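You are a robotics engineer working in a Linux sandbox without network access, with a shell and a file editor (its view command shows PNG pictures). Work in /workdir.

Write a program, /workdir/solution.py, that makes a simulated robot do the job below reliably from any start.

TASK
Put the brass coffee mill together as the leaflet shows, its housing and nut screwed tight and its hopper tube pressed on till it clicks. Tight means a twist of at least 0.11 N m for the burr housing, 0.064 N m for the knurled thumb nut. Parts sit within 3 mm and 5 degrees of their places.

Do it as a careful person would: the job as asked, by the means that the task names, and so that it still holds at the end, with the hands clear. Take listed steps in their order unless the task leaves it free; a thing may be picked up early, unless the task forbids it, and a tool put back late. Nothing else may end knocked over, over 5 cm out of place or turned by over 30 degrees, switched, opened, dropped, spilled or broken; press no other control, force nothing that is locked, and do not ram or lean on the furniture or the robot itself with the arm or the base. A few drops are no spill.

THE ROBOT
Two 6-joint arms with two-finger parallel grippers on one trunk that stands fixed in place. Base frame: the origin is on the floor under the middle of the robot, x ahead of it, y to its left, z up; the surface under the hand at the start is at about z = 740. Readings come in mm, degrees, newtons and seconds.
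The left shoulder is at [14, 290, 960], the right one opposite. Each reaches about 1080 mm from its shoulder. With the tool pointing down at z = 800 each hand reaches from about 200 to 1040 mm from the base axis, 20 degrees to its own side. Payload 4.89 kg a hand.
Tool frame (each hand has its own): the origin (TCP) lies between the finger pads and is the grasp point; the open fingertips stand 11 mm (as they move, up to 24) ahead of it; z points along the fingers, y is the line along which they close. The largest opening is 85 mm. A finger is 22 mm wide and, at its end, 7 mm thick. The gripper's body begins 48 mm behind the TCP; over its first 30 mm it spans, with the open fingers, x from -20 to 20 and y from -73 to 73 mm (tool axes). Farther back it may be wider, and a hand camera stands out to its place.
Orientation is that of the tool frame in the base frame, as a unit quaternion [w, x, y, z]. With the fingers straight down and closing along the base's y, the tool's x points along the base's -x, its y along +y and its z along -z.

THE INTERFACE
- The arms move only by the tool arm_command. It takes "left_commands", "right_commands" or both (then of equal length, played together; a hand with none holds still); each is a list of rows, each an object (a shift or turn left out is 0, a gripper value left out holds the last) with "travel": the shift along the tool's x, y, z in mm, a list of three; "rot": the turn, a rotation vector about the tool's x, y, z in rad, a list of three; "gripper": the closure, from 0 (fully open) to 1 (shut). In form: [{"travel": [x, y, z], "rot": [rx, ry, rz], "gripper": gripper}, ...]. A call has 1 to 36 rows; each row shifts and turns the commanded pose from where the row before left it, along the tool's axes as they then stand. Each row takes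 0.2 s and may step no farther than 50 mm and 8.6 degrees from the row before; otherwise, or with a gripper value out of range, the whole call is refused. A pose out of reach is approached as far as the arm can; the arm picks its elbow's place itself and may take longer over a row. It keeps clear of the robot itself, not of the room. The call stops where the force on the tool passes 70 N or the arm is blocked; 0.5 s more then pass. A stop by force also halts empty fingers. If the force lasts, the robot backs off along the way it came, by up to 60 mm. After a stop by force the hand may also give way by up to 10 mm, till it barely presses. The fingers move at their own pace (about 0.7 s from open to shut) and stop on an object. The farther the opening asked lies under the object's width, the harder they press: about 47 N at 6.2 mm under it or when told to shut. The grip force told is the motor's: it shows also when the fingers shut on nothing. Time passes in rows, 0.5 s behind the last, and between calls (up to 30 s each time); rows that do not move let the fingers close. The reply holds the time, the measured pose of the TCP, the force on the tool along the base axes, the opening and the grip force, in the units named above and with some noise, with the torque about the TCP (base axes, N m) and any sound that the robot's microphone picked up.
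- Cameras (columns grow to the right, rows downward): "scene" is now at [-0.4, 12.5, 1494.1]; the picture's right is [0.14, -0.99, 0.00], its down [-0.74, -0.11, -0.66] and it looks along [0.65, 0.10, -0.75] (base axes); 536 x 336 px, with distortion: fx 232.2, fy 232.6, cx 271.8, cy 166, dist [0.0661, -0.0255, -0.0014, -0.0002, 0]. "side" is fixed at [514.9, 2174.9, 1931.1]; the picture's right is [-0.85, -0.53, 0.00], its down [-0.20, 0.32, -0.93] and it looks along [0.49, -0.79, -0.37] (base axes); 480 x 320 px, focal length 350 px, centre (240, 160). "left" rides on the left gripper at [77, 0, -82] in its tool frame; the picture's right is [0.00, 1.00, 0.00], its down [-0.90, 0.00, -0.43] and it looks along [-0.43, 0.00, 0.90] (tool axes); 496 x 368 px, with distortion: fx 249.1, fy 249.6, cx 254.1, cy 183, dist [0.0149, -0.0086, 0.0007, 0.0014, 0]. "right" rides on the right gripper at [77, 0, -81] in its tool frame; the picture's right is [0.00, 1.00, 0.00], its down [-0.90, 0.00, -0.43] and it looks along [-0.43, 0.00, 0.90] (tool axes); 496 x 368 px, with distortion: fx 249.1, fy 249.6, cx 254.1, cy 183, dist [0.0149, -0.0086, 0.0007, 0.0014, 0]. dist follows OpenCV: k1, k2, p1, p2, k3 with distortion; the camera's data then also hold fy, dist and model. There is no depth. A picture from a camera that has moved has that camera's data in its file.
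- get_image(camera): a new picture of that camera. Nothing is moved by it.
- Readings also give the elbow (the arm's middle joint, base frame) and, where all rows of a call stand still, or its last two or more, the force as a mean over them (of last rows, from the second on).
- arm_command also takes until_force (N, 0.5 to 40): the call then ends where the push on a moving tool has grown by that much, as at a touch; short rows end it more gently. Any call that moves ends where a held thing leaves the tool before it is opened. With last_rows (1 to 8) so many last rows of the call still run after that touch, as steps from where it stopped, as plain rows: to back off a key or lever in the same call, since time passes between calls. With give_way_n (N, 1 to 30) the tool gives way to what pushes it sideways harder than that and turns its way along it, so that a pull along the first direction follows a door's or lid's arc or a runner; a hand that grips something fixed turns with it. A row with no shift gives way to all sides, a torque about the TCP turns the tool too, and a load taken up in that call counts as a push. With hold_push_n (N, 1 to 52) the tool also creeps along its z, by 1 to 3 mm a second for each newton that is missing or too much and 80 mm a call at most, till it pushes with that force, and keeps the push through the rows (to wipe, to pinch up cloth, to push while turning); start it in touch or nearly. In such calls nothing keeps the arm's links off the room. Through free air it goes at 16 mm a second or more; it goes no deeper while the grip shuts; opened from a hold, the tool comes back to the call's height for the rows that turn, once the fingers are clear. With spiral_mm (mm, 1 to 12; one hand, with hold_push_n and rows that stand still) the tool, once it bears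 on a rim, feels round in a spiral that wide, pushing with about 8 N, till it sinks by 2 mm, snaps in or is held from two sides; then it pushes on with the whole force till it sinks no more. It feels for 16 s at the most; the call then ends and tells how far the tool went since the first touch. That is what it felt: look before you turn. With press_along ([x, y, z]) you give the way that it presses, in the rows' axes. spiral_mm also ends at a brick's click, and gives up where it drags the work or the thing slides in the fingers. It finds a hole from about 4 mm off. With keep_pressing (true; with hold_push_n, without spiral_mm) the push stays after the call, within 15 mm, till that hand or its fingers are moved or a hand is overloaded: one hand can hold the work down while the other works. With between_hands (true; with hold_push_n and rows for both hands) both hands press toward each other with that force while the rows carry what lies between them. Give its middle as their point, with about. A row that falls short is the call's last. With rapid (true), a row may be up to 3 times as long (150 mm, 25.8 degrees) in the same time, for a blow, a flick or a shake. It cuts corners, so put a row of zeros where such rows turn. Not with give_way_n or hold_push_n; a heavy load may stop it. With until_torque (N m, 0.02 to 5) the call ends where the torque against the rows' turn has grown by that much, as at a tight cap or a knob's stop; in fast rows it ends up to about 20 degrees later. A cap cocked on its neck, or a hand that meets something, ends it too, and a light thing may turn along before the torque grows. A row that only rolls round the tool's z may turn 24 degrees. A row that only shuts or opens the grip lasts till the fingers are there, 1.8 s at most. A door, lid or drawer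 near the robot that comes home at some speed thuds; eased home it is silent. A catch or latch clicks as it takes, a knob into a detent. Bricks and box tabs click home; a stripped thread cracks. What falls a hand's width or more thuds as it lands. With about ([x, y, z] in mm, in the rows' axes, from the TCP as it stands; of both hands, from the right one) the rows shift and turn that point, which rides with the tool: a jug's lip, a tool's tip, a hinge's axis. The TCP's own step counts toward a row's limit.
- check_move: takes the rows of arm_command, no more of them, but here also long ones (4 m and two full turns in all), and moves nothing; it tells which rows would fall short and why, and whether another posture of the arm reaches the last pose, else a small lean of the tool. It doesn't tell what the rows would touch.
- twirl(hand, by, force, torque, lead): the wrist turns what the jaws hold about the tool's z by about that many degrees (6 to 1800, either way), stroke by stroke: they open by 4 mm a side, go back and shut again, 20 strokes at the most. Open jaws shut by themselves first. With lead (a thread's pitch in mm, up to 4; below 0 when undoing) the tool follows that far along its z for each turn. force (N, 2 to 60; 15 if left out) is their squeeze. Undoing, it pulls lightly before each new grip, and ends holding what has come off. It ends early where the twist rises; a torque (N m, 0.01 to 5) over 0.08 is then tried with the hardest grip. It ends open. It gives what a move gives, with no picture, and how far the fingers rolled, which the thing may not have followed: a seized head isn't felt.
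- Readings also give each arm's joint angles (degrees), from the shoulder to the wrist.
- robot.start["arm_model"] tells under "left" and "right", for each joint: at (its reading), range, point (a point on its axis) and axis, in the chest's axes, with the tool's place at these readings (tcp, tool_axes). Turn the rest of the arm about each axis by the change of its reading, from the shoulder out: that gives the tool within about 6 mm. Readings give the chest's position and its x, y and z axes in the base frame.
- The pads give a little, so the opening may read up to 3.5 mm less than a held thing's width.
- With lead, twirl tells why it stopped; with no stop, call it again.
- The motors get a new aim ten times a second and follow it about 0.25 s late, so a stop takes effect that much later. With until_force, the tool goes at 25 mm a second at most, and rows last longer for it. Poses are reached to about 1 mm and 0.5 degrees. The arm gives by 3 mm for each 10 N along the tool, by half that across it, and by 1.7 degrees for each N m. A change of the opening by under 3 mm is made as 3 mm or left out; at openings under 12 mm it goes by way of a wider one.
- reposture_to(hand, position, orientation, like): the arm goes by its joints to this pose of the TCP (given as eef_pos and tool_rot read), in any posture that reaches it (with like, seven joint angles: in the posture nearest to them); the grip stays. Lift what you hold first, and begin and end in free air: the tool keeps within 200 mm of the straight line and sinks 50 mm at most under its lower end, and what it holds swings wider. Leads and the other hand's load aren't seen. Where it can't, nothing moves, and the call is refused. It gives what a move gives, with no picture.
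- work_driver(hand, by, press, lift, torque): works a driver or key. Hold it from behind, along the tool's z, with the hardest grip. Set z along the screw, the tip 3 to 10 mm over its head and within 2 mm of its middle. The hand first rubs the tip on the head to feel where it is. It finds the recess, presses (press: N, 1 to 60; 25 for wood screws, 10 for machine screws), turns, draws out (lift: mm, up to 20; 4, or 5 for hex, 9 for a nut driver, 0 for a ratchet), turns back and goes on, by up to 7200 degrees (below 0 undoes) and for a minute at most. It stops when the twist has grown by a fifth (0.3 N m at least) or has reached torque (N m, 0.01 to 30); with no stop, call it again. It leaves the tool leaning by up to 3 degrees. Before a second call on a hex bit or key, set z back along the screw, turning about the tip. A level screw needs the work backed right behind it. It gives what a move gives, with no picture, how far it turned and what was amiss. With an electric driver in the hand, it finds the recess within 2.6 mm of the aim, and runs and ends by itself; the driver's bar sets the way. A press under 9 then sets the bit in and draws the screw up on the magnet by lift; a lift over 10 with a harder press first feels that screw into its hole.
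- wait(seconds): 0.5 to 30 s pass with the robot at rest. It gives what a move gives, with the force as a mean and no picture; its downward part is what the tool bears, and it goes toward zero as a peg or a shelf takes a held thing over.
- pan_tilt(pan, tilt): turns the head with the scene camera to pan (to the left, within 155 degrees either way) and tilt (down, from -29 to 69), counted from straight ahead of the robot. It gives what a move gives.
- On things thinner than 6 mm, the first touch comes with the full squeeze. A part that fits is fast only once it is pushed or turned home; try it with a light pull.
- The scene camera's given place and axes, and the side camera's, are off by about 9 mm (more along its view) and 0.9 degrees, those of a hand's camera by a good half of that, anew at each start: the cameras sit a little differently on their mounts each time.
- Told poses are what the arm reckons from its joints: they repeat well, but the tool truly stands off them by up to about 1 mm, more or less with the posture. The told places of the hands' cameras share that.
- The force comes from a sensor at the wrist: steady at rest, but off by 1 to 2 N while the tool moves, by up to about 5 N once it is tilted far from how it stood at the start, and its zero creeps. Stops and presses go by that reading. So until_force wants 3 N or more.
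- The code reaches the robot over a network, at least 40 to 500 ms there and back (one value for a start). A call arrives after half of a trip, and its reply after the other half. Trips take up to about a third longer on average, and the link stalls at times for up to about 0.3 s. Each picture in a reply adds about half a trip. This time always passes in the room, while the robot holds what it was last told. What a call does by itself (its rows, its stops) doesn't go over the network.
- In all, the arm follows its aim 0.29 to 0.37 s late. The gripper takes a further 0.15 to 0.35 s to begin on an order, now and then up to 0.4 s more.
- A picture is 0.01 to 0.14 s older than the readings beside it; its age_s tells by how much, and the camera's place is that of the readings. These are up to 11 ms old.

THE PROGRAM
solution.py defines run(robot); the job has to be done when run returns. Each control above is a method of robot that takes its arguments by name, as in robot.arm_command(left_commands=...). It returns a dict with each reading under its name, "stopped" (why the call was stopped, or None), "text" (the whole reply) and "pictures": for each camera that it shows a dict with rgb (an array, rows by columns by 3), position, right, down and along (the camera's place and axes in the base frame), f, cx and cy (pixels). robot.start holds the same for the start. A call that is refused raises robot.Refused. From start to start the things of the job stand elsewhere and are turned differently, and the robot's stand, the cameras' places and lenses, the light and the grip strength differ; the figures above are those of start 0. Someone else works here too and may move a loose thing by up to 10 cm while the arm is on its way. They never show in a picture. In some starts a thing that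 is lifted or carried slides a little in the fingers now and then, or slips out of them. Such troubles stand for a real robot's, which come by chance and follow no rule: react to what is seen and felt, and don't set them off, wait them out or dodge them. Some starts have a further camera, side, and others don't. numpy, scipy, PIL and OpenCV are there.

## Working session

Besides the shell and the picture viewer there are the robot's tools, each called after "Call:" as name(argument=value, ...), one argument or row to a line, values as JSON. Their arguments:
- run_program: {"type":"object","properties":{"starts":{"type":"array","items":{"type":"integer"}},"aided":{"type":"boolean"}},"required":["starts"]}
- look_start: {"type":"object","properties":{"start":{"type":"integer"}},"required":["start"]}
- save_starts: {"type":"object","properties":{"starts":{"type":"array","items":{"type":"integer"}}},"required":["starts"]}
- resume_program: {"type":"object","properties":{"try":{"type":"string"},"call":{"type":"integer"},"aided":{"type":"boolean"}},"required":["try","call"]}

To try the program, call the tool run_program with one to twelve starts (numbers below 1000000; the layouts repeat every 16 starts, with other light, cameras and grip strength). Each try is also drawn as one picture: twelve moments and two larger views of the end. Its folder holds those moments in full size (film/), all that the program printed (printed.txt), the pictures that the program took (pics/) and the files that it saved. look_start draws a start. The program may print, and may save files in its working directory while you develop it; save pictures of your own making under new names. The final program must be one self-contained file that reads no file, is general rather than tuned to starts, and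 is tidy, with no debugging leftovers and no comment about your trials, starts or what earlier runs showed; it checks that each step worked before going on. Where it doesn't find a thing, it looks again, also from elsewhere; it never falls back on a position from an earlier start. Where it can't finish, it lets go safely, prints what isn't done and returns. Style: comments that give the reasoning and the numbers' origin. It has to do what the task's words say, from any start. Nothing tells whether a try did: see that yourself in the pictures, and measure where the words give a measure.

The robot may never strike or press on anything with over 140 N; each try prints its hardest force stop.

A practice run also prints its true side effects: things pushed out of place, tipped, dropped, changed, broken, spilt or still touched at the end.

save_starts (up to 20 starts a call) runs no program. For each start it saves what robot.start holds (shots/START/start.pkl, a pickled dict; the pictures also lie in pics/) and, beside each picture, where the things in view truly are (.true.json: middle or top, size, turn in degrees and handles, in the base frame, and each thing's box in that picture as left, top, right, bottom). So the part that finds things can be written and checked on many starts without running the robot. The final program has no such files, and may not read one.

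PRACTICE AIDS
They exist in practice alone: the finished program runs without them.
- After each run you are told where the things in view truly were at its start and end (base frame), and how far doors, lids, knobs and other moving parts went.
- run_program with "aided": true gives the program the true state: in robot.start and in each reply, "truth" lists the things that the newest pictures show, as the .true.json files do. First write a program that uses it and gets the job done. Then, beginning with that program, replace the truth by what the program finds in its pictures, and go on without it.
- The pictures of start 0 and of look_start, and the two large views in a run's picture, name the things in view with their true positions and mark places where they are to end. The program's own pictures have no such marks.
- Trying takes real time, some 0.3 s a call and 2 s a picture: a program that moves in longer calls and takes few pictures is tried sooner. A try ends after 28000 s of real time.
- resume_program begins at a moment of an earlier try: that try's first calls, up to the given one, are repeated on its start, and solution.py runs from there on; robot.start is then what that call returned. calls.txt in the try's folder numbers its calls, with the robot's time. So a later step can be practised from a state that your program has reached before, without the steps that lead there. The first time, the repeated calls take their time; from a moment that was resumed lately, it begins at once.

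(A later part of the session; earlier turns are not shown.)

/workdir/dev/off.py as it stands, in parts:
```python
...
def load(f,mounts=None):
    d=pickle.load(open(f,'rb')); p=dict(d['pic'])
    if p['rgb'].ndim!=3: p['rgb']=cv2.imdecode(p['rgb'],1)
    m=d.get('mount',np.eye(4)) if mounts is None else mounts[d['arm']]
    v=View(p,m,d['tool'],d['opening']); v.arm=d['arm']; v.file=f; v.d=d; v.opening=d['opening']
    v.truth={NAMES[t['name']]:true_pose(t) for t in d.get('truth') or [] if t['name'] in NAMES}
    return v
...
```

```bash
cd /workdir && cat src/p3_vision.py
```

```text
# ------------------------------------------------------------------------------ edge fitting

def sample(image, pixels):
    """The image's values at an array of (column, row) pairs."""
    flat = pixels.reshape(len(pixels), -1, 2).astype(np.float32)
    values = cv2.remap(image, flat, None, cv2.INTER_LINEAR)
    return values.reshape(pixels.shape[:-1] + image.shape[2:])


class View:
    """A picture of a hand camera, with all that is needed to measure in it."""

    def __init__(self, picture, mount, tool, opening):
        self.rgb = np.asarray(picture["rgb"], np.float32)
        axes = np.array([picture["right"], picture["down"], picture["along"]]).T
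        self.told = pose(picture["position"], Rotation.from_matrix(axes).as_matrix())
        self.mount, self.tool = mount, tool
        self.fingers = (finger_shape(opening), tool)
        self.focal = np.array([picture["f"], picture.get("fy", picture["f"])])
        self.centre = np.array([picture["cx"], picture["cy"]])
        self.distortion = np.array(picture.get("dist", np.zeros(5)), float)

    @property
    def pose(self):
        return self.told @ self.mount

    def project(self, points):
        local = placed(inv(self.pose), points)
        depth = np.maximum(local[..., 2], 1.0)
        # Far outside the picture the distortion formula folds back, hence the clipping.
        x, y = np.clip(local[..., 0] / depth, -1.6, 1.6), np.clip(local[..., 1] / depth, -1.6, 1.6)
        k1, k2, p1, p2, k3 = self.distortion
        r2 = x * x + y * y
        gain = 1 + r2 * (k1 + r2 * (k2 + r2 * k3))
        bent = np.stack([x * gain + 2 * p1 * x * y + p2 * (r2 + 2 * x * x),
                         y * gain + p1 * (r2 + 2 * y * y) + 2 * p2 * x * y], -1)
        return bent * self.focal + self.centre

    def on_level(self, pixel, height):
        """The point at that height which is seen at the pixel."""
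        ideal = cv2.undistortPoints(((pixel - self.centre) / self.focal).reshape(1, 1, 2), np.eye(3), self.distortion)
        ray = self.pose[:3, :3] @ np.append(ideal, 1)
        return self.pose[:3, 3] + ray * (height - self.pose[2, 3]) / min(ray[2], -1e-3)

    def shows(self, pixels, margin=2):
        return ((pixels >= margin) & (pixels <= np.array(self.rgb.shape[1::-1]) - 1 - margin)).all(-1)

    @cached_property
    def colours(self):
        return colour_masks(self)

    @cached_property
    def slopes(self):
        """Products of the colour gradients (xx, xy, yy), in units of the picture's own grain."""
        smooth = cv2.GaussianBlur(self.rgb, (0, 0), 0.7)
        dx, dy = cv2.Scharr(smooth, -1, 1, 0), cv2.Scharr(smooth, -1, 0, 1)
        products = np.dstack([(dx * dx).sum(2), (dx * dy).sum(2), (dy * dy).sum(2)])
        return products / max(np.median(products[..., 0] + products[..., 2]), 48.0 ** 2)

    def slope(self, pixels, normals):
        """How steeply the colour changes across each normal; pixels has a row of places per normal."""
        nx, ny = normals[:, :1], normals[:, 1:]
        xx, xy, yy = np.moveaxis(sample(self.slopes, pixels), -1, 0)
        return np.sqrt(np.maximum(xx * nx * nx + 2 * xy * nx * ny + yy * ny * ny, 0))

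    def edge_at(self, pixels, normals):
        """From 0 to 1: how clearly an edge with these normals runs through the pixels."""
        clear = self.slope(pixels, normals) - 1.5 * self.slope(pixels, normals[:, ::-1] * [1, -1])
        return np.maximum(clear, 0) / (np.maximum(clear, 0) + 3)


class Contour:
    """The edges of a shape at a pose, as far as they can be seen in a view."""

    def __init__(self, view, shape, frame, others=(), bare=False):
        self.view = view
        eye = view.pose[:3, 3]
        self.edges = np.vstack([solid.edges(placed(inv(frame), eye)) for solid in shape])
        points = placed(frame, self.edges[:, :3])
        steps = np.r_[0.7, np.arange(1.5, 40, 1.5), np.arange(40, 160, 3.0)]
        sight = points[:, None] + unit(eye - points)[:, None] * steps[:, None]
        seen = view.shows(view.project(points), 5)
        for solids, where in [] if bare else [(shape, frame), view.fingers, *others]:
            for solid in solids:
                seen[seen] = ~solid.contains(placed(inv(where), sight[seen])).any(1)
        self.edges = self.edges[seen & (seen.sum() >= 8)]    # fewer points than that tell nothing
        self.put(frame)

    def __len__(self):
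        return len(self.edges)

    def put(self, frame):
        """Sets pixels and normals, and pull: pixels along the normal per mm of each base axis."""
        self.points = placed(frame, self.edges[:, :3])
        self.pixels = self.view.project(self.points)
        per_mm = np.stack([self.view.project(self.points + axis) - self.pixels for axis in (X, Y, Z)], -1)
        along = np.einsum("nij,nj->ni", per_mm, self.edges[:, 3:] @ frame[:3, :3].T)
        self.normals = unit(along[:, ::-1] * [1, -1])
        self.pull = np.einsum("ni,nij->nj", self.normals, per_mm)
        self.per_mm = per_mm

    def support(self, shifts=np.zeros((1, 3))):
        """For each shift of the shape, the share of its edges that the picture bears out."""
        if not len(self):
            return np.zeros(len(shifts))
        pixels = self.pixels[:, None] + np.einsum("nij,sj->nsi", self.per_mm, shifts)
        return self.view.edge_at(pixels, self.normals).mean(0)

    def gaps(self, reach):
        """Pixels along each normal to the picture's nearest strong edge, and a weight for each."""
        steps = np.arange(-reach - 1, reach + 1.1, 0.5)
        places = self.pixels[:, None] + self.normals[:, None] * steps[:, None]
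        slope = self.view.slope(places, self.normals)
        before, peak, after = slope[:, :-4], slope[:, 2:-2], slope[:, 4:]
        merit = peak * np.exp(-(steps[2:-2] / reach) ** 2) * ((peak >= slope[:, 1:-3]) & (peak >= slope[:, 3:-1]))
        best = np.arange(len(places)), merit.argmax(1)
        bend = np.maximum(2 * peak[best] - before[best] - after[best], 1e-3)
        gaps = steps[2:-2][best[1]] + np.clip((after[best] - before[best]) / (2 * bend), -0.5, 0.5)
        clear = self.view.edge_at(places[:, 2:-2][best][:, None], self.normals)[:, 0]
        return gaps, clear ** 2 * (merit[best] > 0) / (1 + (3 * gaps / reach) ** 2) ** 2

    def motion(self, centre):
        """Pixels along the normals per mm of shift and per degree of turn about a centre."""
        return np.c_[self.pull, np.radians(np.cross(self.points - centre, self.pull))]


def stepped(frame, step):
    return shifted(turned(frame, step[3:], frame[:3, 3]), step[:3])


def refine(contours, frame, play, reaches=(3, 3, 2, 2, 1.5, 1.5)):
    """Moves a pose till its contours lie on the pictures' edges. The rows of play are the shifts
    and turns (mm, degrees) by which the pose may well be wrong; it is held in all other ways."""
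    play = np.atleast_2d(np.diag(play) if np.ndim(play) == 1 else play)
    contours = list(filter(len, contours))
    used = np.zeros(len(play))
    for reach in reaches:
        normal, right = np.eye(len(play)), -used
        for contour in contours:
            contour.put(frame)
            gaps, weights = contour.gaps(reach)
            motion = contour.motion(frame[:3, 3]) @ play.T
            normal = normal + motion.T @ (motion * weights[:, None])
            right = right + motion.T @ (gaps * weights)
        step = np.linalg.solve(normal, right)
        used += step
        frame = stepped(frame, step @ play)
    for contour in contours:
        contour.put(frame)
    return frame


def grid(first, second, reach, step):
    """Shifts along two axes, out to a reach."""
    span = np.arange(-round(reach / step), round(reach / step) + 1) * step
    pairs = np.array([(a, b) for a in span for b in span if np.hypot(a, b) <= reach + 1e-6])
    return pairs @ [first, second]


def locate(view, shape, guesses, reach, play, others=(), axes=(X, Y)):
    """The best fit of a shape within reach of any of the guessed poses, and its support."""
    pixel = norm(guesses[0][:3, 3] - view.pose[:3, 3]) / view.focal[0]
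    shifts = grid(*axes, reach, max(pixel, reach / 20))
    best = None
    for guess in guesses:
        support = Contour(view, shape, guess, others).support(shifts)
        if best is None or support.max() > best[0]:
            best = support.max(), shifted(guess, shifts[support.argmax()])
    contour = Contour(view, shape, best[1], others)
    return refine([contour], best[1], play), contour.support()[0]


def calibrate(views, parts):
    """Corrects the mounting of the camera that took these views, with open jaws. The fingertips
    fix where it sits; parts (name: pose) that it saw from several places fix where it points."""
    mount = views[0].mount
    bodies = [(None, [Contour(view, PAD_EDGES, view.tool, bare=True) for view in views])]
    for name, frame in parts.items():
        bodies.append((frame, [Contour(view, SHAPES[name], frame) for view in views]))
    play = np.r_[[5.0] * 3, [0.5 if parts else 0.05] * 3, np.tile([10, 10, 0.5, 0, 0, 5], len(parts))]
    used = np.zeros(len(play))
    for reach in (3, 3, 3, 2, 2, 2, 1.5, 1.5):
        normal, right = np.eye(len(play)), -used
        for index, (frame, contours) in enumerate(bodies):
            for contour in filter(len, contours):
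                contour.put(frame if index else contour.view.tool)
                gaps, weights = contour.gaps(reach)
                camera = contour.view.pose
                motion = np.zeros((len(gaps), len(play)))
                if index:
                    motion[:, 6 * index:6 * index + 6] = contour.motion(frame[:3, 3])
                else:
                    weights /= len(views)    # the fingers show the same thing in every view
                motion[:, :6] = -contour.motion(camera[:3, 3]) @ np.kron(np.eye(2), camera[:3, :3])
                motion *= play
                normal = normal + motion.T @ (motion * weights[:, None])
                right = right + motion.T @ (gaps * weights)
        step = np.linalg.solve(normal, right)
        used += step
        steps = (step * play).reshape(-1, 6)
        mount[:] = mount @ pose(steps[0, :3], turn(steps[0, 3:]))
        bodies[1:] = [(stepped(frame, step), contours) for (frame, contours), step in zip(bodies[1:], steps[1:])]


def calibrate_roughly(views):
    """A first correction of the mounting, which may be off by some 10 mm, from the fingertips alone."""
    shifts = np.vstack([grid(X, Y, 12, 0.6) + depth * Z for depth in np.arange(-12, 12.1, 1.5)])
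    support = sum(Contour(view, PAD_EDGES, view.tool, bare=True).support(shifts @ view.pose[:3, :3].T)
                  for view in views[:3])
    views[0].mount[:] = views[0].mount @ pose(-shifts[support.argmax()])
    calibrate(views, {})


# ------------------------------------------------------------------- finding parts by colour

def colour_masks(view):
    """Where the picture shows table, brass, wood, steel and dark things. Hues are taken relative
    to the table's, the greenest large surface, so the light and the camera's cast drop out."""
    smooth = cv2.GaussianBlur(view.rgb, (0, 0), 0.9) + 8
    light = smooth[..., 1]
    red, yellow = np.log(smooth[..., 0] / light), np.log(light / smooth[..., 2])
    lit = light > 0.5 * np.percentile(light, 70)
    table = lit & (red <= np.percentile(red[lit], 15))
    for _ in range(3):
        red, yellow = red - np.median(red[table]), yellow - np.median(yellow[table])
        table = lit & (abs(red) < 0.07) & (abs(yellow) < 0.12)
    near = cv2.GaussianBlur(np.dstack([light * table, table]), (0, 0), 20)
    shade = light * (near[..., 1] + 1e-4) / (near[..., 0] + 1e-4 * np.median(light[table]))
    brass = ((yellow > 0.35) & (yellow > 0.9 * red)) | ((shade > 1.25) & (yellow > 0.06))
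    wood = (red > 0.36) & ~brass
    steel = (yellow < -0.09) & (red - yellow > 0.2) & (shade > 0.4) & ~wood
    return {"table": table, "brass": brass, "wood": wood, "steel": steel, "dark": (shade < 0.55) & ~brass}


class Blob:
    """A patch of foreign colour, with its holes filled."""

    def __init__(self, view, border):
        self.view = view
        left, top, width, height = cv2.boundingRect(border)
        margin = max(width, height)
        self.corner = np.maximum([left - margin, top - margin], 0)
        window = np.s_[self.corner[1]:top + height + margin, self.corner[0]:left + width + margin]
        mask = cv2.fillPoly(np.zeros(view.rgb[window].shape[:2], np.uint8), [border - self.corner], 1)
        around = cv2.dilate(mask, np.ones((13, 13), np.uint8)) > cv2.dilate(mask, np.ones((7, 7), np.uint8))
        self.mask = mask > 0
        self.middle = np.argwhere(self.mask).mean(0)[::-1] + self.corner
        self.share = {stuff: found[window][self.mask].mean() for stuff, found in view.colours.items()}
        self.on_table = view.shows(border[:, 0]).all() and view.colours["table"][window][around].mean() > 0.35

    def outline(self, name, frame):
        mask = np.zeros(self.mask.shape, np.uint8)
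        for hull in (hull for solid in SHAPES[name] for hull in solid.hulls):
            pixels = np.round(8 * (self.view.project(placed(frame, hull)) - self.corner)).astype(np.int32)
            cv2.fillConvexPoly(mask, cv2.convexHull(pixels), 1, shift=3)
        return mask > 0

    def match(self, name, rotation):
        """How well the part, resting on the table like that, covers the blob (0 to 1), and where."""
        frame = resting(name, rotation, (0, 0))
        middle = placed(frame, MIDDLE[name])
        target = self.view.on_level(self.middle, middle[2])
        frame = shifted(frame, target - middle)
        drawn = np.argwhere(self.outline(name, frame))
        if len(drawn):
            frame = shifted(frame, target - self.view.on_level(drawn.mean(0)[::-1] + self.corner, middle[2]))
        drawn = self.outline(name, frame)
        return (drawn & self.mask).sum() / (drawn | self.mask).sum(), frame[:3, 3]


def blobs_in(view):
    masks = view.colours
    for mask in (masks["brass"] | masks["wood"], masks["steel"] | masks["dark"] | masks["wood"]):
        mask = cv2.morphologyEx(mask.astype(np.uint8), cv2.MORPH_CLOSE, np.ones((3, 3), np.uint8))
        mask = cv2.morphologyEx(mask, cv2.MORPH_OPEN, cv2.getStructuringElement(cv2.MORPH_ELLIPSE, (5, 5)))
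        for border in cv2.findContours(mask, cv2.RETR_EXTERNAL, cv2.CHAIN_APPROX_SIMPLE)[0]:
            if 40 < cv2.contourArea(border) < 20000:
                blob = Blob(view, border)
                if blob.on_table:
                    yield blob


def resting(name, rotation, place):
    """The pose of a part that lies on the table, turned like that, with its middle over a place."""
    middle = rotation @ MIDDLE[name]
    return pose([place[0] - middle[0], place[1] - middle[1], TABLE - (CORNERS[name] @ rotation[2]).min()], rotation)


def resting_turns(name, fallen):
    """The ways a part may lie: as it was laid out, or in any way if it has fallen."""
    yaws = [turn(yaw * Z) for yaw in range(0, 360, 15)]
    if name == "block":
        return yaws[:6]
    if name == "crank":
        return [yaw @ turn(roll * X) for roll in ((0, -90, 90) if fallen else (0,)) for yaw in yaws]
    side = turn({"cup": 100, "spindle": 95}.get(name, 90) * Y)    # a wide foot tips the axis down
    lying = [yaw @ side for yaw in yaws]
    if fallen:
        return lying if name == "spindle" else [np.eye(3), turn(180 * X)] + lying
    return lying + [np.eye(3)] if name == "tube" else [np.eye(3)]


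def detect(views, names, known, fallen=False):
    """Rough poses of the named parts on the table, away from the known ones (name: pose)."""
    things = []
    for view in views:
        for blob in blobs_in(view):
            if any((blob.outline(name, frame) & blob.mask).sum() > 0.5 * blob.mask.sum()
                   for name, frame in known.items()):
                continue
            stuff = max(("brass", "wood", "steel"), key=blob.share.get)
            place = view.on_level(blob.middle, TABLE + 15)
            same = [thing for thing in things if thing[0] == stuff and norm(thing[1] - place) < 28]
            if same:
                same[0][2].append(blob)
            else:
                things.append((stuff, place, [blob]))
    merits, frames = np.zeros((len(names), len(things))), {}
    for row, name in enumerate(names):
        for column, (stuff, _, blobs) in enumerate(things):
            if stuff != ("brass" if name in BRASS else "wood" if name == "block" else "steel"):
                continue
            for rotation in resting_turns(name, fallen):
                covers, places = map(np.array, zip(*(blob.match(name, rotation) for blob in blobs)))
                place = np.median(places, 0)
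                # A shape of the wrong height also shows in that the views disagree about its place.
                merit = (covers - 0.02 * norm(places - place, axis=1)).sum() / (len(blobs) + 0.2)
                if merit > merits[row, column]:
                    merits[row, column], frames[row, column] = merit, pose(place, rotation)
    DEBUG.append((merits,things))
    return {names[row]: frames[row, column] for row, column in zip(*linear_sum_assignment(-merits))
            if merits[row, column] > 0.42}

DEBUG=[]
```

```bash
cd /workdir && cat src/p4_arm.py dev/d1.py dev/off.py dev/m5.py dev/pk.py
```

```text
# -------------------------------------------------------------------------------------- arms

FULL_OPENING = 85.2
# Link sizes, read off robot.start["arm_model"].
SHOULDER = np.array([60.0, 420.0, 960.0])
UPPER_ARM, FOREARM, ARM_OFFSET, WRIST_LINK, HAND_LENGTH = 425.0, 392.0, 134.0, 100.0, 242.0
# The joints' ranges, less a margin that also keeps off the stretched elbow and the straight wrist.
JOINT_LOW = np.array([-100, -60, 16, -50, 18, -170])
JOINT_HIGH = np.array([100, 100, 150, 260, 162, 170])
ROW_TIME = 0.2
ROWS_PER_CALL = 36


def hand_balls(opening):
    """Balls (x, y, z, radius) in the tool frame that wrap the gripper and its camera."""
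    tip, side = fingertip(opening), opening / 2
    finger = [(x, side + 3.5, tip - back, 6.5) for x in (-5.5, 5.5) for back in (5, 15)]
    finger += [(0, side + 7, tip - 31, 13), (0, side + 13, tip - 50, 17), (0, 30 + side / 2, -50, 24)]
    body = [(0, 0, -68, 22), (0, 0, -105, 42), (0, 0, -150, 44), (0, 0, -195, 46),
            (-38, 0, -97, 25), (50, 0, -95, 16), (77, 0, -86, 21)]
    return np.array(finger + [(x, -y, z, r) for x, y, z, r in finger] + body)


class Arm:
    """One arm: its kinematics, its readings and the rows that move it."""

    def __init__(self, robot, readings, name):
        self.robot, self.readings, self.name = robot, readings, name
        self.side = 1 if name == "left" else -1
        self.aim = self.pose      # rows add to the commanded pose, so that is kept track of
        self.mount = np.eye(4)    # the camera's true pose in the frame of its told one
        self.stopped = self.heard = None

    @property
    def pose(self):
        w, x, y, z = self.readings[self.name + "_tool_rot"]
        return pose(self.readings[self.name + "_eef_pos"], Rotation.from_quat([x, y, z, w]).as_matrix())

    @property
    def opening(self):
        return self.readings[self.name + "_grip_width"]

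    @property
    def force(self):
        return np.array(self.readings.get(self.name + "_mean force", self.readings[self.name + "_wrist_force"]))

    @property
    def twist(self):
        return self.readings[self.name + "_torque"][2]

    @property
    def roll(self):
        """The wrist's last joint, counted in the sense of a turn about the tool's z."""
        return -self.side * self.readings[self.name + "_joint angles"][6]

    def posture(self, tool):
        """The six joint angles for a tool pose and balls along the links, or None if out of range."""
        shoulder = SHOULDER * [1, self.side, 1]
        wrist = tool[:3, 3] - HAND_LENGTH * tool[:3, 2] - shoulder
        if norm(wrist[:2]) < 2 * ARM_OFFSET:
            return None
        swing = np.arctan2(wrist[1], wrist[0]) + self.side * np.arcsin(ARM_OFFSET / norm(wrist[:2]))
        out = np.array([np.cos(swing), np.sin(swing), 0])
        across = np.array([-out[1], out[0], 0])
        link = unit(np.cross(tool[:3, 2], across))
        knuckle = wrist - WRIST_LINK * link
        cosine = (knuckle @ out) ** 2 + knuckle[2] ** 2 - UPPER_ARM ** 2 - FOREARM ** 2
        cosine /= 2 * UPPER_ARM * FOREARM
        if abs(cosine) > 1:
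            return None
        bend = np.arccos(cosine)
        lean = np.arctan2(knuckle @ out, knuckle[2]) - np.arctan2(FOREARM * np.sin(bend), UPPER_ARM + FOREARM * cosine)
        back = -self.side * tool[:3, 2]
        joints = np.degrees([-self.side * swing, lean, bend, lean + bend + np.arctan2(link[2], link @ out),
                             np.arccos(np.clip(back @ across, -1, 1)),
                             np.arctan2(np.cross(-link, tool[:3, 0]) @ back, -link @ tool[:3, 0])])
        if (joints < JOINT_LOW).any() or (joints > JOINT_HIGH).any():
            return None
        elbow = UPPER_ARM * (np.sin(lean) * out + np.cos(lean) * Z)
        corner = knuckle - (knuckle @ across) * across
        centres = np.vstack([np.linspace(elbow, corner, 6), np.linspace(corner, knuckle, 3)[1:],
                             np.linspace(knuckle, wrist, 3)[1:]]) + shoulder
        return joints, np.c_[centres, np.full(len(centres), 65.0)]

    def balls(self, tool, opening):
        """Balls in the base frame that wrap hand and arm, or None if the pose is out of range."""
        posture = self.posture(tool)
        if posture is None:
            return None
        hand = hand_balls(opening)
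        return np.vstack([np.c_[placed(tool, hand[:, :3]), hand[:, 3]], posture[1]])

    def call(self, control, **arguments):
        reply = getattr(self.robot, control)(**arguments)
        self.readings.update(reply)
        self.stopped, self.heard = reply["stopped"], reply.get("heard")
        if self.stopped or control == "twirl":    # the robot then goes on from where the tool is
            self.aim = self.pose

    def row_to(self, goal):
        """One row. The robot rounds rows to 0.1 mm, so the aim is advanced by the rounded row."""
        step = inv(self.aim) @ goal
        travel, rot = np.round(step[:3, 3], 1), np.round(np.radians(turn_of(step)), 3)
        if abs(rot[2]) > np.radians(8.3):    # only a pure roll may be that fast
            rot[:2] = 0
        self.aim = self.aim @ pose(travel, turn(np.degrees(rot)))
        return {"travel": travel.tolist(), "rot": rot.tolist()}

    def move(self, *goals, speed=150.0, roll_speed=115.0, opening=None, rest=0, **options):
        """Straight lines through the goals; returns whether the call ran to its end."""
        rows = []
        for goal in goals:
            start = self.aim
            swing = turn_of(inv(start) @ goal)
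            way = norm(goal[:3, 3] - start[:3, 3])
            rolls = norm(swing[:2]) < 0.3 and way < 3
            time = max(way / speed, norm(swing) / (roll_speed if rolls else 40.0))    # rows of 24 or 8.6 degrees
            count = int(np.ceil(time / ROW_TIME - 1e-3))
            rows += [self.row_to(between(start, goal, (k + 1) / count)) for k in range(count)]
        rows += [{} for _ in range(rest if rows else max(rest, 1))]
        if opening is not None:
            rows[0]["gripper"] = float(np.clip(1 - opening / FULL_OPENING, 0, 1))
        for first in range(0, len(rows), ROWS_PER_CALL):
            self.call("arm_command", **{self.name + "_commands": rows[first:first + ROWS_PER_CALL]}, **options)
            if self.stopped:
                return False
        return True

    def rise(self, height, **options):
        return self.move(shifted(self.aim, height * Z), **options)

    def jaws(self, opening):
        self.move(opening=opening)

    def look(self):
        picture = self.robot.get_image(camera=self.name)["pictures"][self.name]
        return View(picture, self.mount, self.pose, self.opening)

import pickle
def fingertip(o): return np.interp(o,[0,17,38,51,68,85],[24.2,24.5,23.3,21.3,17.1,11])
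N=[0]
def save(arm,name):
    r=arm.robot.get_image(camera=arm.name); p=dict(r['pictures'][arm.name])
    N[0]+=1
    pickle.dump({'pic':p,'arm':arm.name,'tool':arm.pose,'opening':arm.opening,'truth':r.get('truth')},open(f'v{N[0]:03d}_{name}.pkl','wb'))
    for t in r.get('truth',[]): TR[t['name']]=t
TR={}
def go(arm,goal,**kw):
    # turn by way of the yaw that keeps the wrist in range
    y0,y1=yaw_of(arm.aim),yaw_of(goal)
    d=wrapped(y1-y0)
    for dd in (d,d-360*np.sign(d)):
        n=int(max(abs(dd)/20,1)); way=[]
        a=turned(arm.aim,-y0*Z,arm.aim[:3,3]); b=turned(goal,-y1*Z,goal[:3,3])
        for k in range(n+1):
            T=between(a,b,k/n); way.append(turned(T,(y0+dd*k/n)*Z,T[:3,3]))
        q=[arm.posture(T) for T in way]
        if all(x is not None for x in q) and np.abs(np.diff([x[0][5] for x in q])).max()<90:
            return arm.move(*way[1:],speed=220,**kw)
    print('no way',goal[:3,3],y1); return False
def run(robot):
    rd=dict(robot.start); L,R=Arm(robot,rd,'left'),Arm(robot,rd,'right')
    for t in robot.start['truth']: TR[t['name']]=t
    for a in (L,R): go(a,pose([480,a.side*450,1080],attitude(0,0)))
    for a in (L,R):
        for x,y in ((540,450),(760,420),(800,130),(560,130)):
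            go(a,pose([x,a.side*y,1040],attitude(0,-10))); save(a,'survey')
        go(a,pose([480,a.side*450,1080],attitude(0,0)))
    if not FULL: return
    for tv in ([0,0,.1],[0,0,1],[0,0,5],[.1,0,0],[1,0,0],[3,0,0]):
        try: robot.arm_command(left_commands=[{'travel':tv,'rot':[0,0,.4]},{'rot':[0,0,-.4]},{'travel':[-v for v in tv]}]); print(tv,'ok')
        except robot.Refused as e: print(tv,'refused')
    for a,names in ((L,['mill cup','burr housing','hopper tube']),(R,['domed lid','ring burr','knurled thumb nut','mill crank','burr spindle'])):
        for n in names:
            c=np.array(TR[n]['centre']); top=TR[n]['foot_top_z'][1]
            go(a,pose([c[0],c[1],960],attitude(-100,0)))
            for yaw,pitch,h in ((-100,0,45),(-10,0,45),(80,0,45),(80,0,150),(80,-38,45),(80,-38,15),(-100,-38,30)):
                T=pose([c[0],c[1],top+h],attitude(yaw,pitch))
                B=a.balls(T,85)
                sp=np.array(TR['burr spindle']['centre'])
                if B is None or (n!='burr spindle' and (np.hypot(norm(B[:,:2]-sp[:2],axis=1),np.maximum(B[:,2]-881,0))-B[:,3]).min()<15): print('skip',n,yaw,pitch); continue
                Tu=T.copy(); Tu[2,3]=max(960,T[2,3]); U=a.aim.copy(); U[2,3]=max(960,U[2,3])
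                if norm(turn_of(inv(a.aim)@T))>2: a.move(U,speed=220); 
                if norm(turn_of(inv(a.aim)@T))>2 and not go(a,Tu): continue
                a.move(T,speed=220,rest=1); save(a,n.split()[-1])
            U=a.aim.copy(); U[2,3]=970; a.move(U)
        go(a,pose([560,a.side*400,960],attitude(0,-25)))
        for o in (85,64,50,30,10,0): a.jaws(o); save(a,f'jaws{o}')
# offline helpers: exec the sources, load pickled views
import glob, pickle, sys, os
for _f in sorted(glob.glob('/workdir/src/p*.py')): exec(compile(open(_f).read(), _f, 'exec'))
np.set_printoptions(precision=2, suppress=True, linewidth=170)
NAMES={'mill cup':'cup','burr housing':'housing','burr spindle':'spindle','ring burr':'ring','hopper tube':'tube','domed lid':'lid','mill crank':'crank','knurled thumb nut':'nut','spindle block':'block'}
HT={'cup':45,'housing':33,'spindle':136,'ring':24,'tube':75,'lid':21,'crank':32,'nut':13,'block':19}
def true_pose(t):
    n=NAMES[t['name']]; R=turn(t['yaw']*Z); c=np.array(t['centre'],float)
    if t['tilt']>45 or n=='tube' and t['foot_top_z'][1]-t['foot_top_z'][0]<60: R=R@turn(90*Y); return pose(c-R[:,2]*HT[n]/2,R)
    c[2]=t['foot_top_z'][0]
    if n=='crank': c-=35.3*R[:,0]
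    return pose(c,R)
def load(f,mounts=None):
    d=pickle.load(open(f,'rb')); p=dict(d['pic'])
    if p['rgb'].ndim!=3: p['rgb']=cv2.imdecode(p['rgb'],1)
    m=d.get('mount',np.eye(4)) if mounts is None else mounts[d['arm']]
    v=View(p,m,d['tool'],d['opening']); v.arm=d['arm']; v.file=f; v.d=d; v.opening=d['opening']
    v.truth={NAMES[t['name']]:true_pose(t) for t in d.get('truth') or [] if t['name'] in NAMES}
    return v
def tile(v,contours,half=None,size=420,label='',centre=None,gaps=True):
    px=np.vstack([c.pixels for c in contours]); c=(px.min(0)+px.max(0))/2 if centre is None else np.array(centre,float)
    half=half or (px.max(0)-px.min(0)).max()/2+8; s=size/(2*half)
    A=np.array([[-s,0,size/2+s*c[0]],[0,-s,size/2+s*c[1]]])
    im=cv2.warpAffine((255*(v.rgb[...,::-1]/255)**.8).astype(np.uint8),A,(size,size),flags=cv2.INTER_CUBIC)
    for k,cn in enumerate(contours):
        for p in cn.pixels@A[:,:2].T+A[:,2]: cv2.circle(im,tuple(np.round(p*16).astype(int).tolist()),14,[(255,0,0),(255,0,255),(0,0,255),(255,255,0)][k%4],-1,cv2.LINE_AA,4)
    cv2.putText(im,label,(3,13),0,.45,(0,255,255),1,cv2.LINE_AA); return im
def sheet(ims,cols,out='/tmp/m.png'):
    H=max(i.shape[0] for i in ims); W=max(i.shape[1] for i in ims); M=np.zeros((-(-len(ims)//cols)*H,cols*W,3),np.uint8)
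    for k,im in enumerate(ims): M[k//cols*H:k//cols*H+im.shape[0],k%cols*W:k%cols*W+im.shape[1]]=im
    cv2.imwrite(out,M)
exec(open('dev/off.py').read())
import time
names=['cup','housing','lid','tube','nut','ring','crank','block']
for d in ['runs/025_start12']+sorted(glob.glob('runs/026*')):
    M={'left':np.eye(4),'right':np.eye(4)}
    V=[load(f,M) for f in sorted(glob.glob(d+'/v*survey.pkl'))]
    tr={}; [tr.update(v.truth) for v in V]; tr['block']=shifted(tr['spindle'],-5*Z)
    t=time.time()
    for a in M: calibrate_roughly([v for v in V if v.arm==a])
    t1=time.time()
    F=detect([v for v in V if (v.rgb.min(2)>250).mean()<.04],names,{}); t2=time.time()
    err=lambda F:' '.join(f"{n} {norm(placed(F[n],MIDDLE[n])-placed(tr[n],MIDDLE[n])):.1f}" if n in F else n+' MISSING' for n in names)
    m,th=DEBUG[-1]
    print(d,err(F),len(th),'things')
    print('    margins',' '.join(f"{n} {np.sort(m[i])[-1]:.2f}/{np.sort(m[i])[-2]:.2f}({len(th[m[i].argmax()][2])})" for i,n in enumerate(names)))
    for a in M: calibrate([v for v in V if v.arm==a],F)
    print('   ',*[f'{M[a][:3,3]} {turn_of(M[a])}' for a in M],np.array([t1-t,t2-t1,time.time()-t2]))
# pk.py out cols scale half files... : montage of pickled views (upright); half>0 crops round picture point given as cx,cy,half
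import sys, cv2, numpy as np, pickle
out, cols, sc = sys.argv[1], int(sys.argv[2]), float(sys.argv[3]); box=sys.argv[4]
ims=[]
for f in sys.argv[5:]:
    d=pickle.load(open(f,'rb')); im=d['pic']['rgb']
    if im.ndim!=3: im=cv2.imdecode(im,1)
    im=im[...,::-1]
    if box!='0':
        cx,cy,h=map(int,box.split(',')); im=im[max(cy-h,0):cy+h,cx-h:cx+h]
    im=(255*(im[::-1,::-1]/255.)**.85).astype(np.uint8)
    im=cv2.resize(im,None,fx=sc,fy=sc,interpolation=cv2.INTER_CUBIC if sc>1 else cv2.INTER_AREA)
    cv2.putText(im,f.split('/')[-1][:-4],(4,14),0,.5,(0,255,255),1,cv2.LINE_AA); ims.append(im)
H=max(i.shape[0] for i in ims); W=max(i.shape[1] for i in ims); rows=-(-len(ims)//cols)
M=np.zeros((rows*H,cols*W,3),np.uint8)
for k,im in enumerate(ims): M[k//cols*H:k//cols*H+im.shape[0],k%cols*W:k%cols*W+im.shape[1]]=im
cv2.imwrite(out,M)
```

```bash
cd /workdir && ls runs runs/025_start12 | head -150; python3 -c "
import json,glob
for f in sorted(glob.glob('shots/0/pics/*.true.json'))[:1]:
    print(json.dumps(json.load(open(f)))[:3500])
"
```

```text
runs:
002_start5
003_start12
004_start12
005_start8
006_start8
007_start8
008_start8
009_start8
010_start8
011_start8
012_start8
013_start8
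014_start8
015_start8
016_start8
017_start8
018_start8
019_start8
020_start8
021_start0
021_start1
021_start2
021_start3
022_start1
023_start1
024_start12
025_start12
026_start16
026_start19
026_start21
026_start22
026_start25
026_start30
026_start31
026_start45

runs/025_start12:
calls.txt
film
film.png
pics
printed.txt
solution.py
v001_survey.pkl
v002_survey.pkl
v003_survey.pkl
v004_survey.pkl
v005_survey.pkl
v006_survey.pkl
v007_survey.pkl
v008_survey.pkl
v009_cup.pkl
v010_cup.pkl
v011_cup.pkl
v012_cup.pkl
v013_cup.pkl
v014_cup.pkl
v015_cup.pkl
v016_housing.pkl
v017_housing.pkl
v018_housing.pkl
v019_housing.pkl
v020_housing.pkl
v021_housing.pkl
v022_housing.pkl
v023_tube.pkl
v024_tube.pkl
v025_tube.pkl
v026_tube.pkl
v027_tube.pkl
v028_tube.pkl
v029_jaws85.pkl
v030_jaws64.pkl
v031_jaws50.pkl
v032_jaws30.pkl
v033_jaws10.pkl
v034_jaws0.pkl
v035_lid.pkl
v036_lid.pkl
v037_lid.pkl
v038_lid.pkl
v039_lid.pkl
v040_lid.pkl
v041_lid.pkl
v042_burr.pkl
v043_burr.pkl
v044_burr.pkl
v045_burr.pkl
v046_burr.pkl
v047_burr.pkl
v048_burr.pkl
v049_nut.pkl
v050_nut.pkl
v051_nut.pkl
v052_nut.pkl
v053_nut.pkl
v054_nut.pkl
v055_nut.pkl
v056_crank.pkl
v057_crank.pkl
v058_crank.pkl
v059_crank.pkl
v060_crank.pkl
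v061_crank.pkl
v062_spindle.pkl
v063_spindle.pkl
v064_spindle.pkl
v065_jaws85.pkl
v066_jaws64.pkl
v067_jaws50.pkl
v068_jaws30.pkl
v069_jaws10.pkl
v070_jaws0.pkl
{"time_s": 0.0, "things": [{"name": "mill cup", "centre": [888.0, -241.0, 762.0], "size": [66.0, 66.0, 45.0], "yaw": 6.0, "tilt": 0, "foot_top_z": [740.0, 785.0], "box": [76, 256, 103, 286]}, {"name": "burr spindle", "centre": [818.0, -107.0, 813.0], "size": [29.0, 29.0, 136.0], "yaw": -99.0, "tilt": 0, "foot_top_z": [745.0, 881.0]}, {"name": "ring burr", "centre": [609.0, 146.0, 752.0], "size": [40.0, 40.0, 24.0], "yaw": -84.0, "tilt": 0, "foot_top_z": [740.0, 764.0], "box": [268, 133, 294, 160]}, {"name": "domed lid", "centre": [659.0, 332.0, 750.0], "size": [51.0, 51.0, 21.0], "yaw": 157.0, "tilt": 0, "foot_top_z": [740.0, 761.0], "box": [369, 159, 402, 187]}, {"name": "mill crank", "centre": [688.0, -244.0, 756.0], "size": [86.0, 19.0, 32.0], "yaw": -55.0, "tilt": 0, "foot_top_z": [740.0, 772.0], "box": [44, 171, 89, 207]}, {"name": "burr housing", "centre": [836.0, 10.0, 756.0], "size": [51.0, 51.0, 33.0], "yaw": -113.0, "tilt": 0, "foot_top_z": [740.0, 773.0], "box": [197, 241, 224, 268]}, {"name": "hopper tube", "centre": [602.0, 74.0, 765.0], "size": [51.0, 51.0, 75.0], "yaw": -7.0, "tilt": 90, "foot_top_z": [740.0, 791.0], "box": [220, 119, 256, 173]}, {"name": "knurled thumb nut", "centre": [565.0, -159.0, 746.0], "size": [20.0, 19.0, 13.0], "yaw": -163.0, "tilt": 0, "foot_top_z": [740.0, 753.0], "box": [86, 114, 104, 128]}]}
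```

View /workdir/start0/pics/000_scene.png

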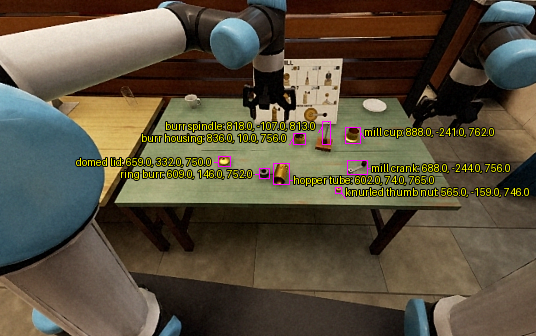

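```bash
cd /workdir && python3 dev/pk.py /tmp/m.png 4 0.8 0 runs/025_start12/v{002,003,009,013,016,021,023,027,035,040,042,047,049,056,060,063}_*.pkl; ls shots; python3 - <<'E'
import json,glob
for s in range(16):
    T={}
    for f in sorted(glob.glob(f'shots/{s}/pics/*.true.json')):
        for t in json.load(open(f))['things']: T[t['name']]=t
    print(s,' '.join(f"{n.split()[-1] if 'ring' not in n else 'ring'}({t['centre'][0]:.0f},{t['centre'][1]:.0f})" for n,t in sorted(T.items())))
E
```

```text
0
1
10
11
110
12
13
14
15
2
3
35
36
38
4
40
41
42
43
46
47
5
51
52
54
57
6
62
67
68
7
78
8
83
9
94
0 housing(836,10) spindle(818,-107) lid(659,332) tube(602,74) nut(565,-159) crank(688,-244) cup(888,-241) ring(609,146)
1 housing(843,-50) spindle(807,-154) lid(762,68) tube(690,222) nut(891,104) crank(789,-306) cup(830,261) ring(672,-62) block(807,-154)
2 housing(715,203) spindle(684,-5) lid(613,450) tube(848,181) nut(721,67) crank(810,-89) cup(852,-196) ring(588,124) block(684,-5)
3 housing(682,1) spindle(957,9) lid(686,90) tube(903,228) nut(924,125) crank(905,-259) cup(815,-75) ring(838,46)
4 housing(710,23) spindle(817,-201) lid(631,-68) tube(512,-10) nut(707,-238) crank(565,-391) cup(816,189) ring(610,-179) block(817,-200)
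5 housing(727,165) spindle(669,46) lid(589,231) tube(764,345) nut(533,43) leaflet(1003,160) crank(800,261) cup(625,-144) ring(816,193) block(668,46)
6 housing(853,143) spindle(918,-119) lid(756,215) tube(653,32) nut(948,56) crank(804,-228) cup(779,4) ring(817,-99) block(918,-119)
7 housing(586,277) spindle(664,-55) lid(582,126) tube(682,130) nut(743,-33) crank(507,-76) cup(810,150) ring(707,-240) block(664,-55)
8 housing(704,406) spindle(659,-31) lid(750,133) tube(601,359) nut(821,202) crank(732,-210) cup(627,138) ring(528,-56) block(659,-31)
9 housing(679,542) spindle(729,134) lid(516,318) tube(671,406) nut(553,155) crank(775,243) cup(643,276) ring(634,140) block(729,135)
10 housing(899,139) spindle(664,-49) lid(868,236) tube(668,249) nut(630,96) crank(563,-153) cup(704,115) ring(798,106) block(664,-49)
11 housing(832,169) spindle(855,-143) lid(886,54) tube(683,-20) nut(788,30) crank(639,-152) cup(722,293) ring(790,-52) block(855,-143)
12 housing(710,296) spindle(756,-66) lid(612,-44) tube(783,127) nut(736,-366) crank(831,-205) cup(674,195) ring(563,-187) block(756,-66)
13 housing(761,-34) spindle(810,-191) lid(572,148) tube(611,34) nut(838,-267) crank(538,-406) cup(797,163) ring(599,-56) block(810,-191)
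14 housing(705,304) spindle(925,21) lid(872,388) tube(913,185) nut(964,113) crank(921,-212) cup(780,32) ring(693,-92)
15 housing(848,334) spindle(830,30) lid(775,509) tube(689,371) nut(950,-169) crank(600,219) cup(802,173) ring(650,14) block(830,30)
```

View /tmp/m.png

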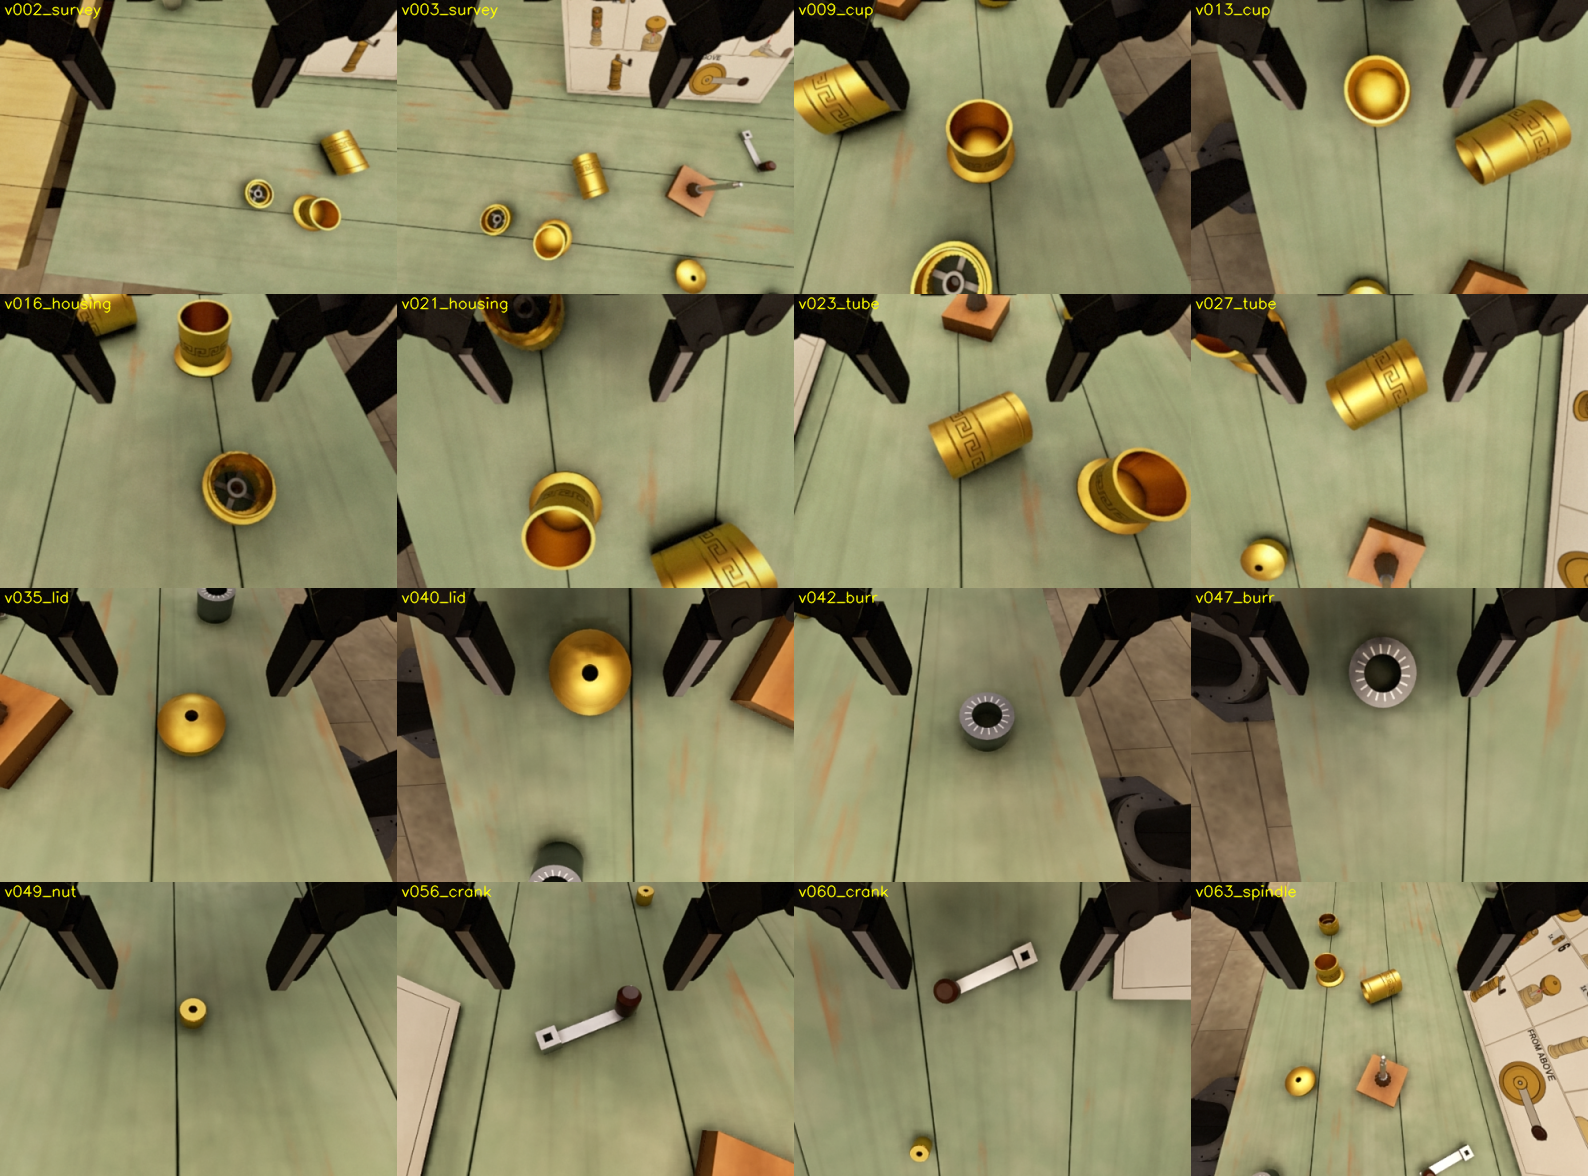

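```bash
cd /workdir && for d in 010 011 012 013 014 016 017 018 019; do echo $d $(ls runs/${d}_start8 | grep pkl | tr '\n' ' '); done; cat dev/mont.py; cat dev/m2.py; sed -n 1,200p dev/lib0.py | grep -n -A8 "def pic"
```

```text
010 housing_on.pkl sp_above.pkl sp_held.pkl sp_open.pkl sp_side.pkl sp_side2.pkl sp_touch.pkl
011 ring_above.pkl ring_held.pkl ring_in.pkl ring_low.pkl ring_open.pkl ring_touch.pkl sp_in.pkl
012 ring_in.pkl ring_touch.pkl tube_top.pkl
013 tube_above.pkl tube_held.pkl tube_near.pkl tube_under.pkl tube_under2.pkl
014 t0.pkl t1.pkl t2.pkl t3.pkl t5.pkl
016 crank_above.pkl crank_touch.pkl lid_above.pkl lid_on.pkl
017 crank_on.pkl nut_above.pkl nut_touch.pkl
018
019 fork0.pkl fork1.pkl
import sys, cv2, numpy as np
out, cols, sc = sys.argv[1], int(sys.argv[2]), float(sys.argv[3])
ims = []
for f in sys.argv[4:]:
    rot = f.startswith('r:')
    if rot: f = f[2:]
    im = cv2.imread(f)
    if im is None: print('missing', f); continue
    if rot: im = im[::-1, ::-1].copy()
    im = cv2.resize(im, None, fx=sc, fy=sc, interpolation=cv2.INTER_CUBIC)
    cv2.putText(im, f.split('/')[-1][:-4], (4, 16), 0, .55, (0, 255, 255), 1, cv2.LINE_AA)
    ims.append(im)
H = max(i.shape[0] for i in ims); W = max(i.shape[1] for i in ims)
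rows = -(-len(ims)//cols)
M = np.zeros((rows*H, cols*W, 3), np.uint8)
for k, im in enumerate(ims): M[k//cols*H:k//cols*H+im.shape[0], k%cols*W:k%cols*W+im.shape[1]] = im
cv2.imwrite(out, M)
exec(open('dev/off.py').read())
M,F=pickle.load(open('/tmp/cal12.pkl','rb'))
V=[load(f,M) for f in sorted(glob.glob('runs/025_start12/v*.pkl'))]
tag={'cup':'cup','housing':'housing','tube':'tube','lid':'lid','ring':'burr','nut':'nut','crank':'crank','spindle':'spindle','block':'spindle'}
own={n:[v for v in V if v.file.endswith(t+'.pkl')] for n,t in tag.items()}
def rings(n,T,views,others=()):
    cs=[Contour(v,SHAPES[n],T,others) for v in views]
    for so in SHAPES[n]:
        if not isinstance(so,Turned): continue
        for r,z in so.outline:
            A=[];b=[];w=[]
            for c in cs:
                if len(c.points)<8: continue
                L=c.edges[:,:3]-so.offset; m=(abs(norm(L[:,:2],axis=1)-r)<.01)&(abs(L[:,2]-z)<.01)
                g,ww=c.gaps(3); out=unit(L*[1,1,0])@T[:3,:3].T
                A.append(np.c_[(c.pull*out).sum(1),c.pull@T[:3,2]][m]); b.append(g[m]); w.append(ww[m])
            A,b,w=np.vstack(A),np.concatenate(b),np.concatenate(w)
            if len(b)<5: continue
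            N=A.T@(A*w[:,None])+np.eye(2)*.3; x=np.linalg.solve(N,A.T@(b*w))
            print(f'  {n} ({r},{z}) -> ({r+x[0]:.2f},{z+x[1]:.2f}) n={len(b)} w={w.mean():.2f}')
if __name__=='__main__':
  for arm,names in (('left',['cup','housing']),('right',['nut','ring','lid'])):
    for k in range(2):
        for n in names: F[n][2,3]=740
        F.update(zip(names,calibrate(M[arm],[(SHAPES[n],F[n],own[n]) for n in names],[])))
    print(arm,M[arm][:3,3],turn_of(M[arm]))
    for n in names: print(n,F[n][:3,3]); rings(n,F[n],own[n])
  for n in ('tube','crank','block','spindle'):
    v=own[n][-1]; o=[(SHAPES['block'],F['block'])] if n=='spindle' else []
    T,s=locate(v,SHAPES[n],[v.truth[n] if n!='block' else shifted(v.truth['spindle'],-5*Z)],3,[5,5,0,0,0,5],o)
    F[n]=refine([Contour(v,SHAPES[n],T,o) for v in own[n]],T,[5,5,0,0,0,5]); print(n,F[n][:3,3]); rings(n,F[n],own[n],o)
  pickle.dump((M,F),open('/tmp/cal12.pkl','wb'))
  ims=[tile(v,[Contour(v,SHAPES[n],F[n])],size=480) for n,k in (('crank',0),('crank',1),('crank',2),('crank',5),('spindle',0),('spindle',2)) for v in [own[n][k]]]
  for v in V[-6:][0::4]:
    sh,T=v.fingers; ims.append(tile(v,[Contour(v,sh,T)],size=480,half=130,centre=(300,265)))
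  sheet(ims,4)
```

```bash
cd /workdir && python3 - <<'E'
import pickle,cv2,numpy as np
d=pickle.load(open('runs/013_start8/tube_held.pkl','rb')); print(type(d), d.keys() if isinstance(d,dict) else len(d))
for k,v in (d.items() if isinstance(d,dict) else []): print(k, type(v), list(v.keys())[:30] if isinstance(v,dict) else '')
E
python3 dev/mont.py /tmp/m.png 4 0.8 r:runs/012_start8/tube_top.png r:runs/013_start8/tube_held.png r:runs/013_start8/tube_under.png r:runs/014_start8/t1.png r:runs/014_start8/t5.png r:runs/016_start8/lid_above.png r:runs/016_start8/crank_above.png r:runs/017_start8/nut_above.png
```

```text
<class 'dict'> dict_keys(['pic', 'cam', 'read', 'truth'])
pic <class 'dict'> ['position', 'right', 'down', 'along', 'f', 'cx', 'cy', 'fy', 'dist', 'model', 'age_s', 'rgb']
cam <class 'str'> 
read <class 'dict'> ['stopped', 'text', 't', 'left_eef_pos', 'left_tool_rot', 'left_wrist_force', 'left_torque', 'left_grip_width', 'left_gripper_force', 'left_joint angles', 'left_elbow', 'right_eef_pos', 'right_tool_rot', 'right_wrist_force', 'right_torque', 'right_grip_width', 'right_gripper_force', 'right_joint angles', 'right_elbow', "left joints allow a turn about the tool's z of", 'chest position', 'chest axes', 'head pan, tilt', 'truth']
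truth <class 'dict'> ['mill cup', 'burr spindle', 'ring burr', 'domed lid', 'mill crank', 'burr housing', 'hopper tube', 'knurled thumb nut', 'spindle block', 'leaflet']
```

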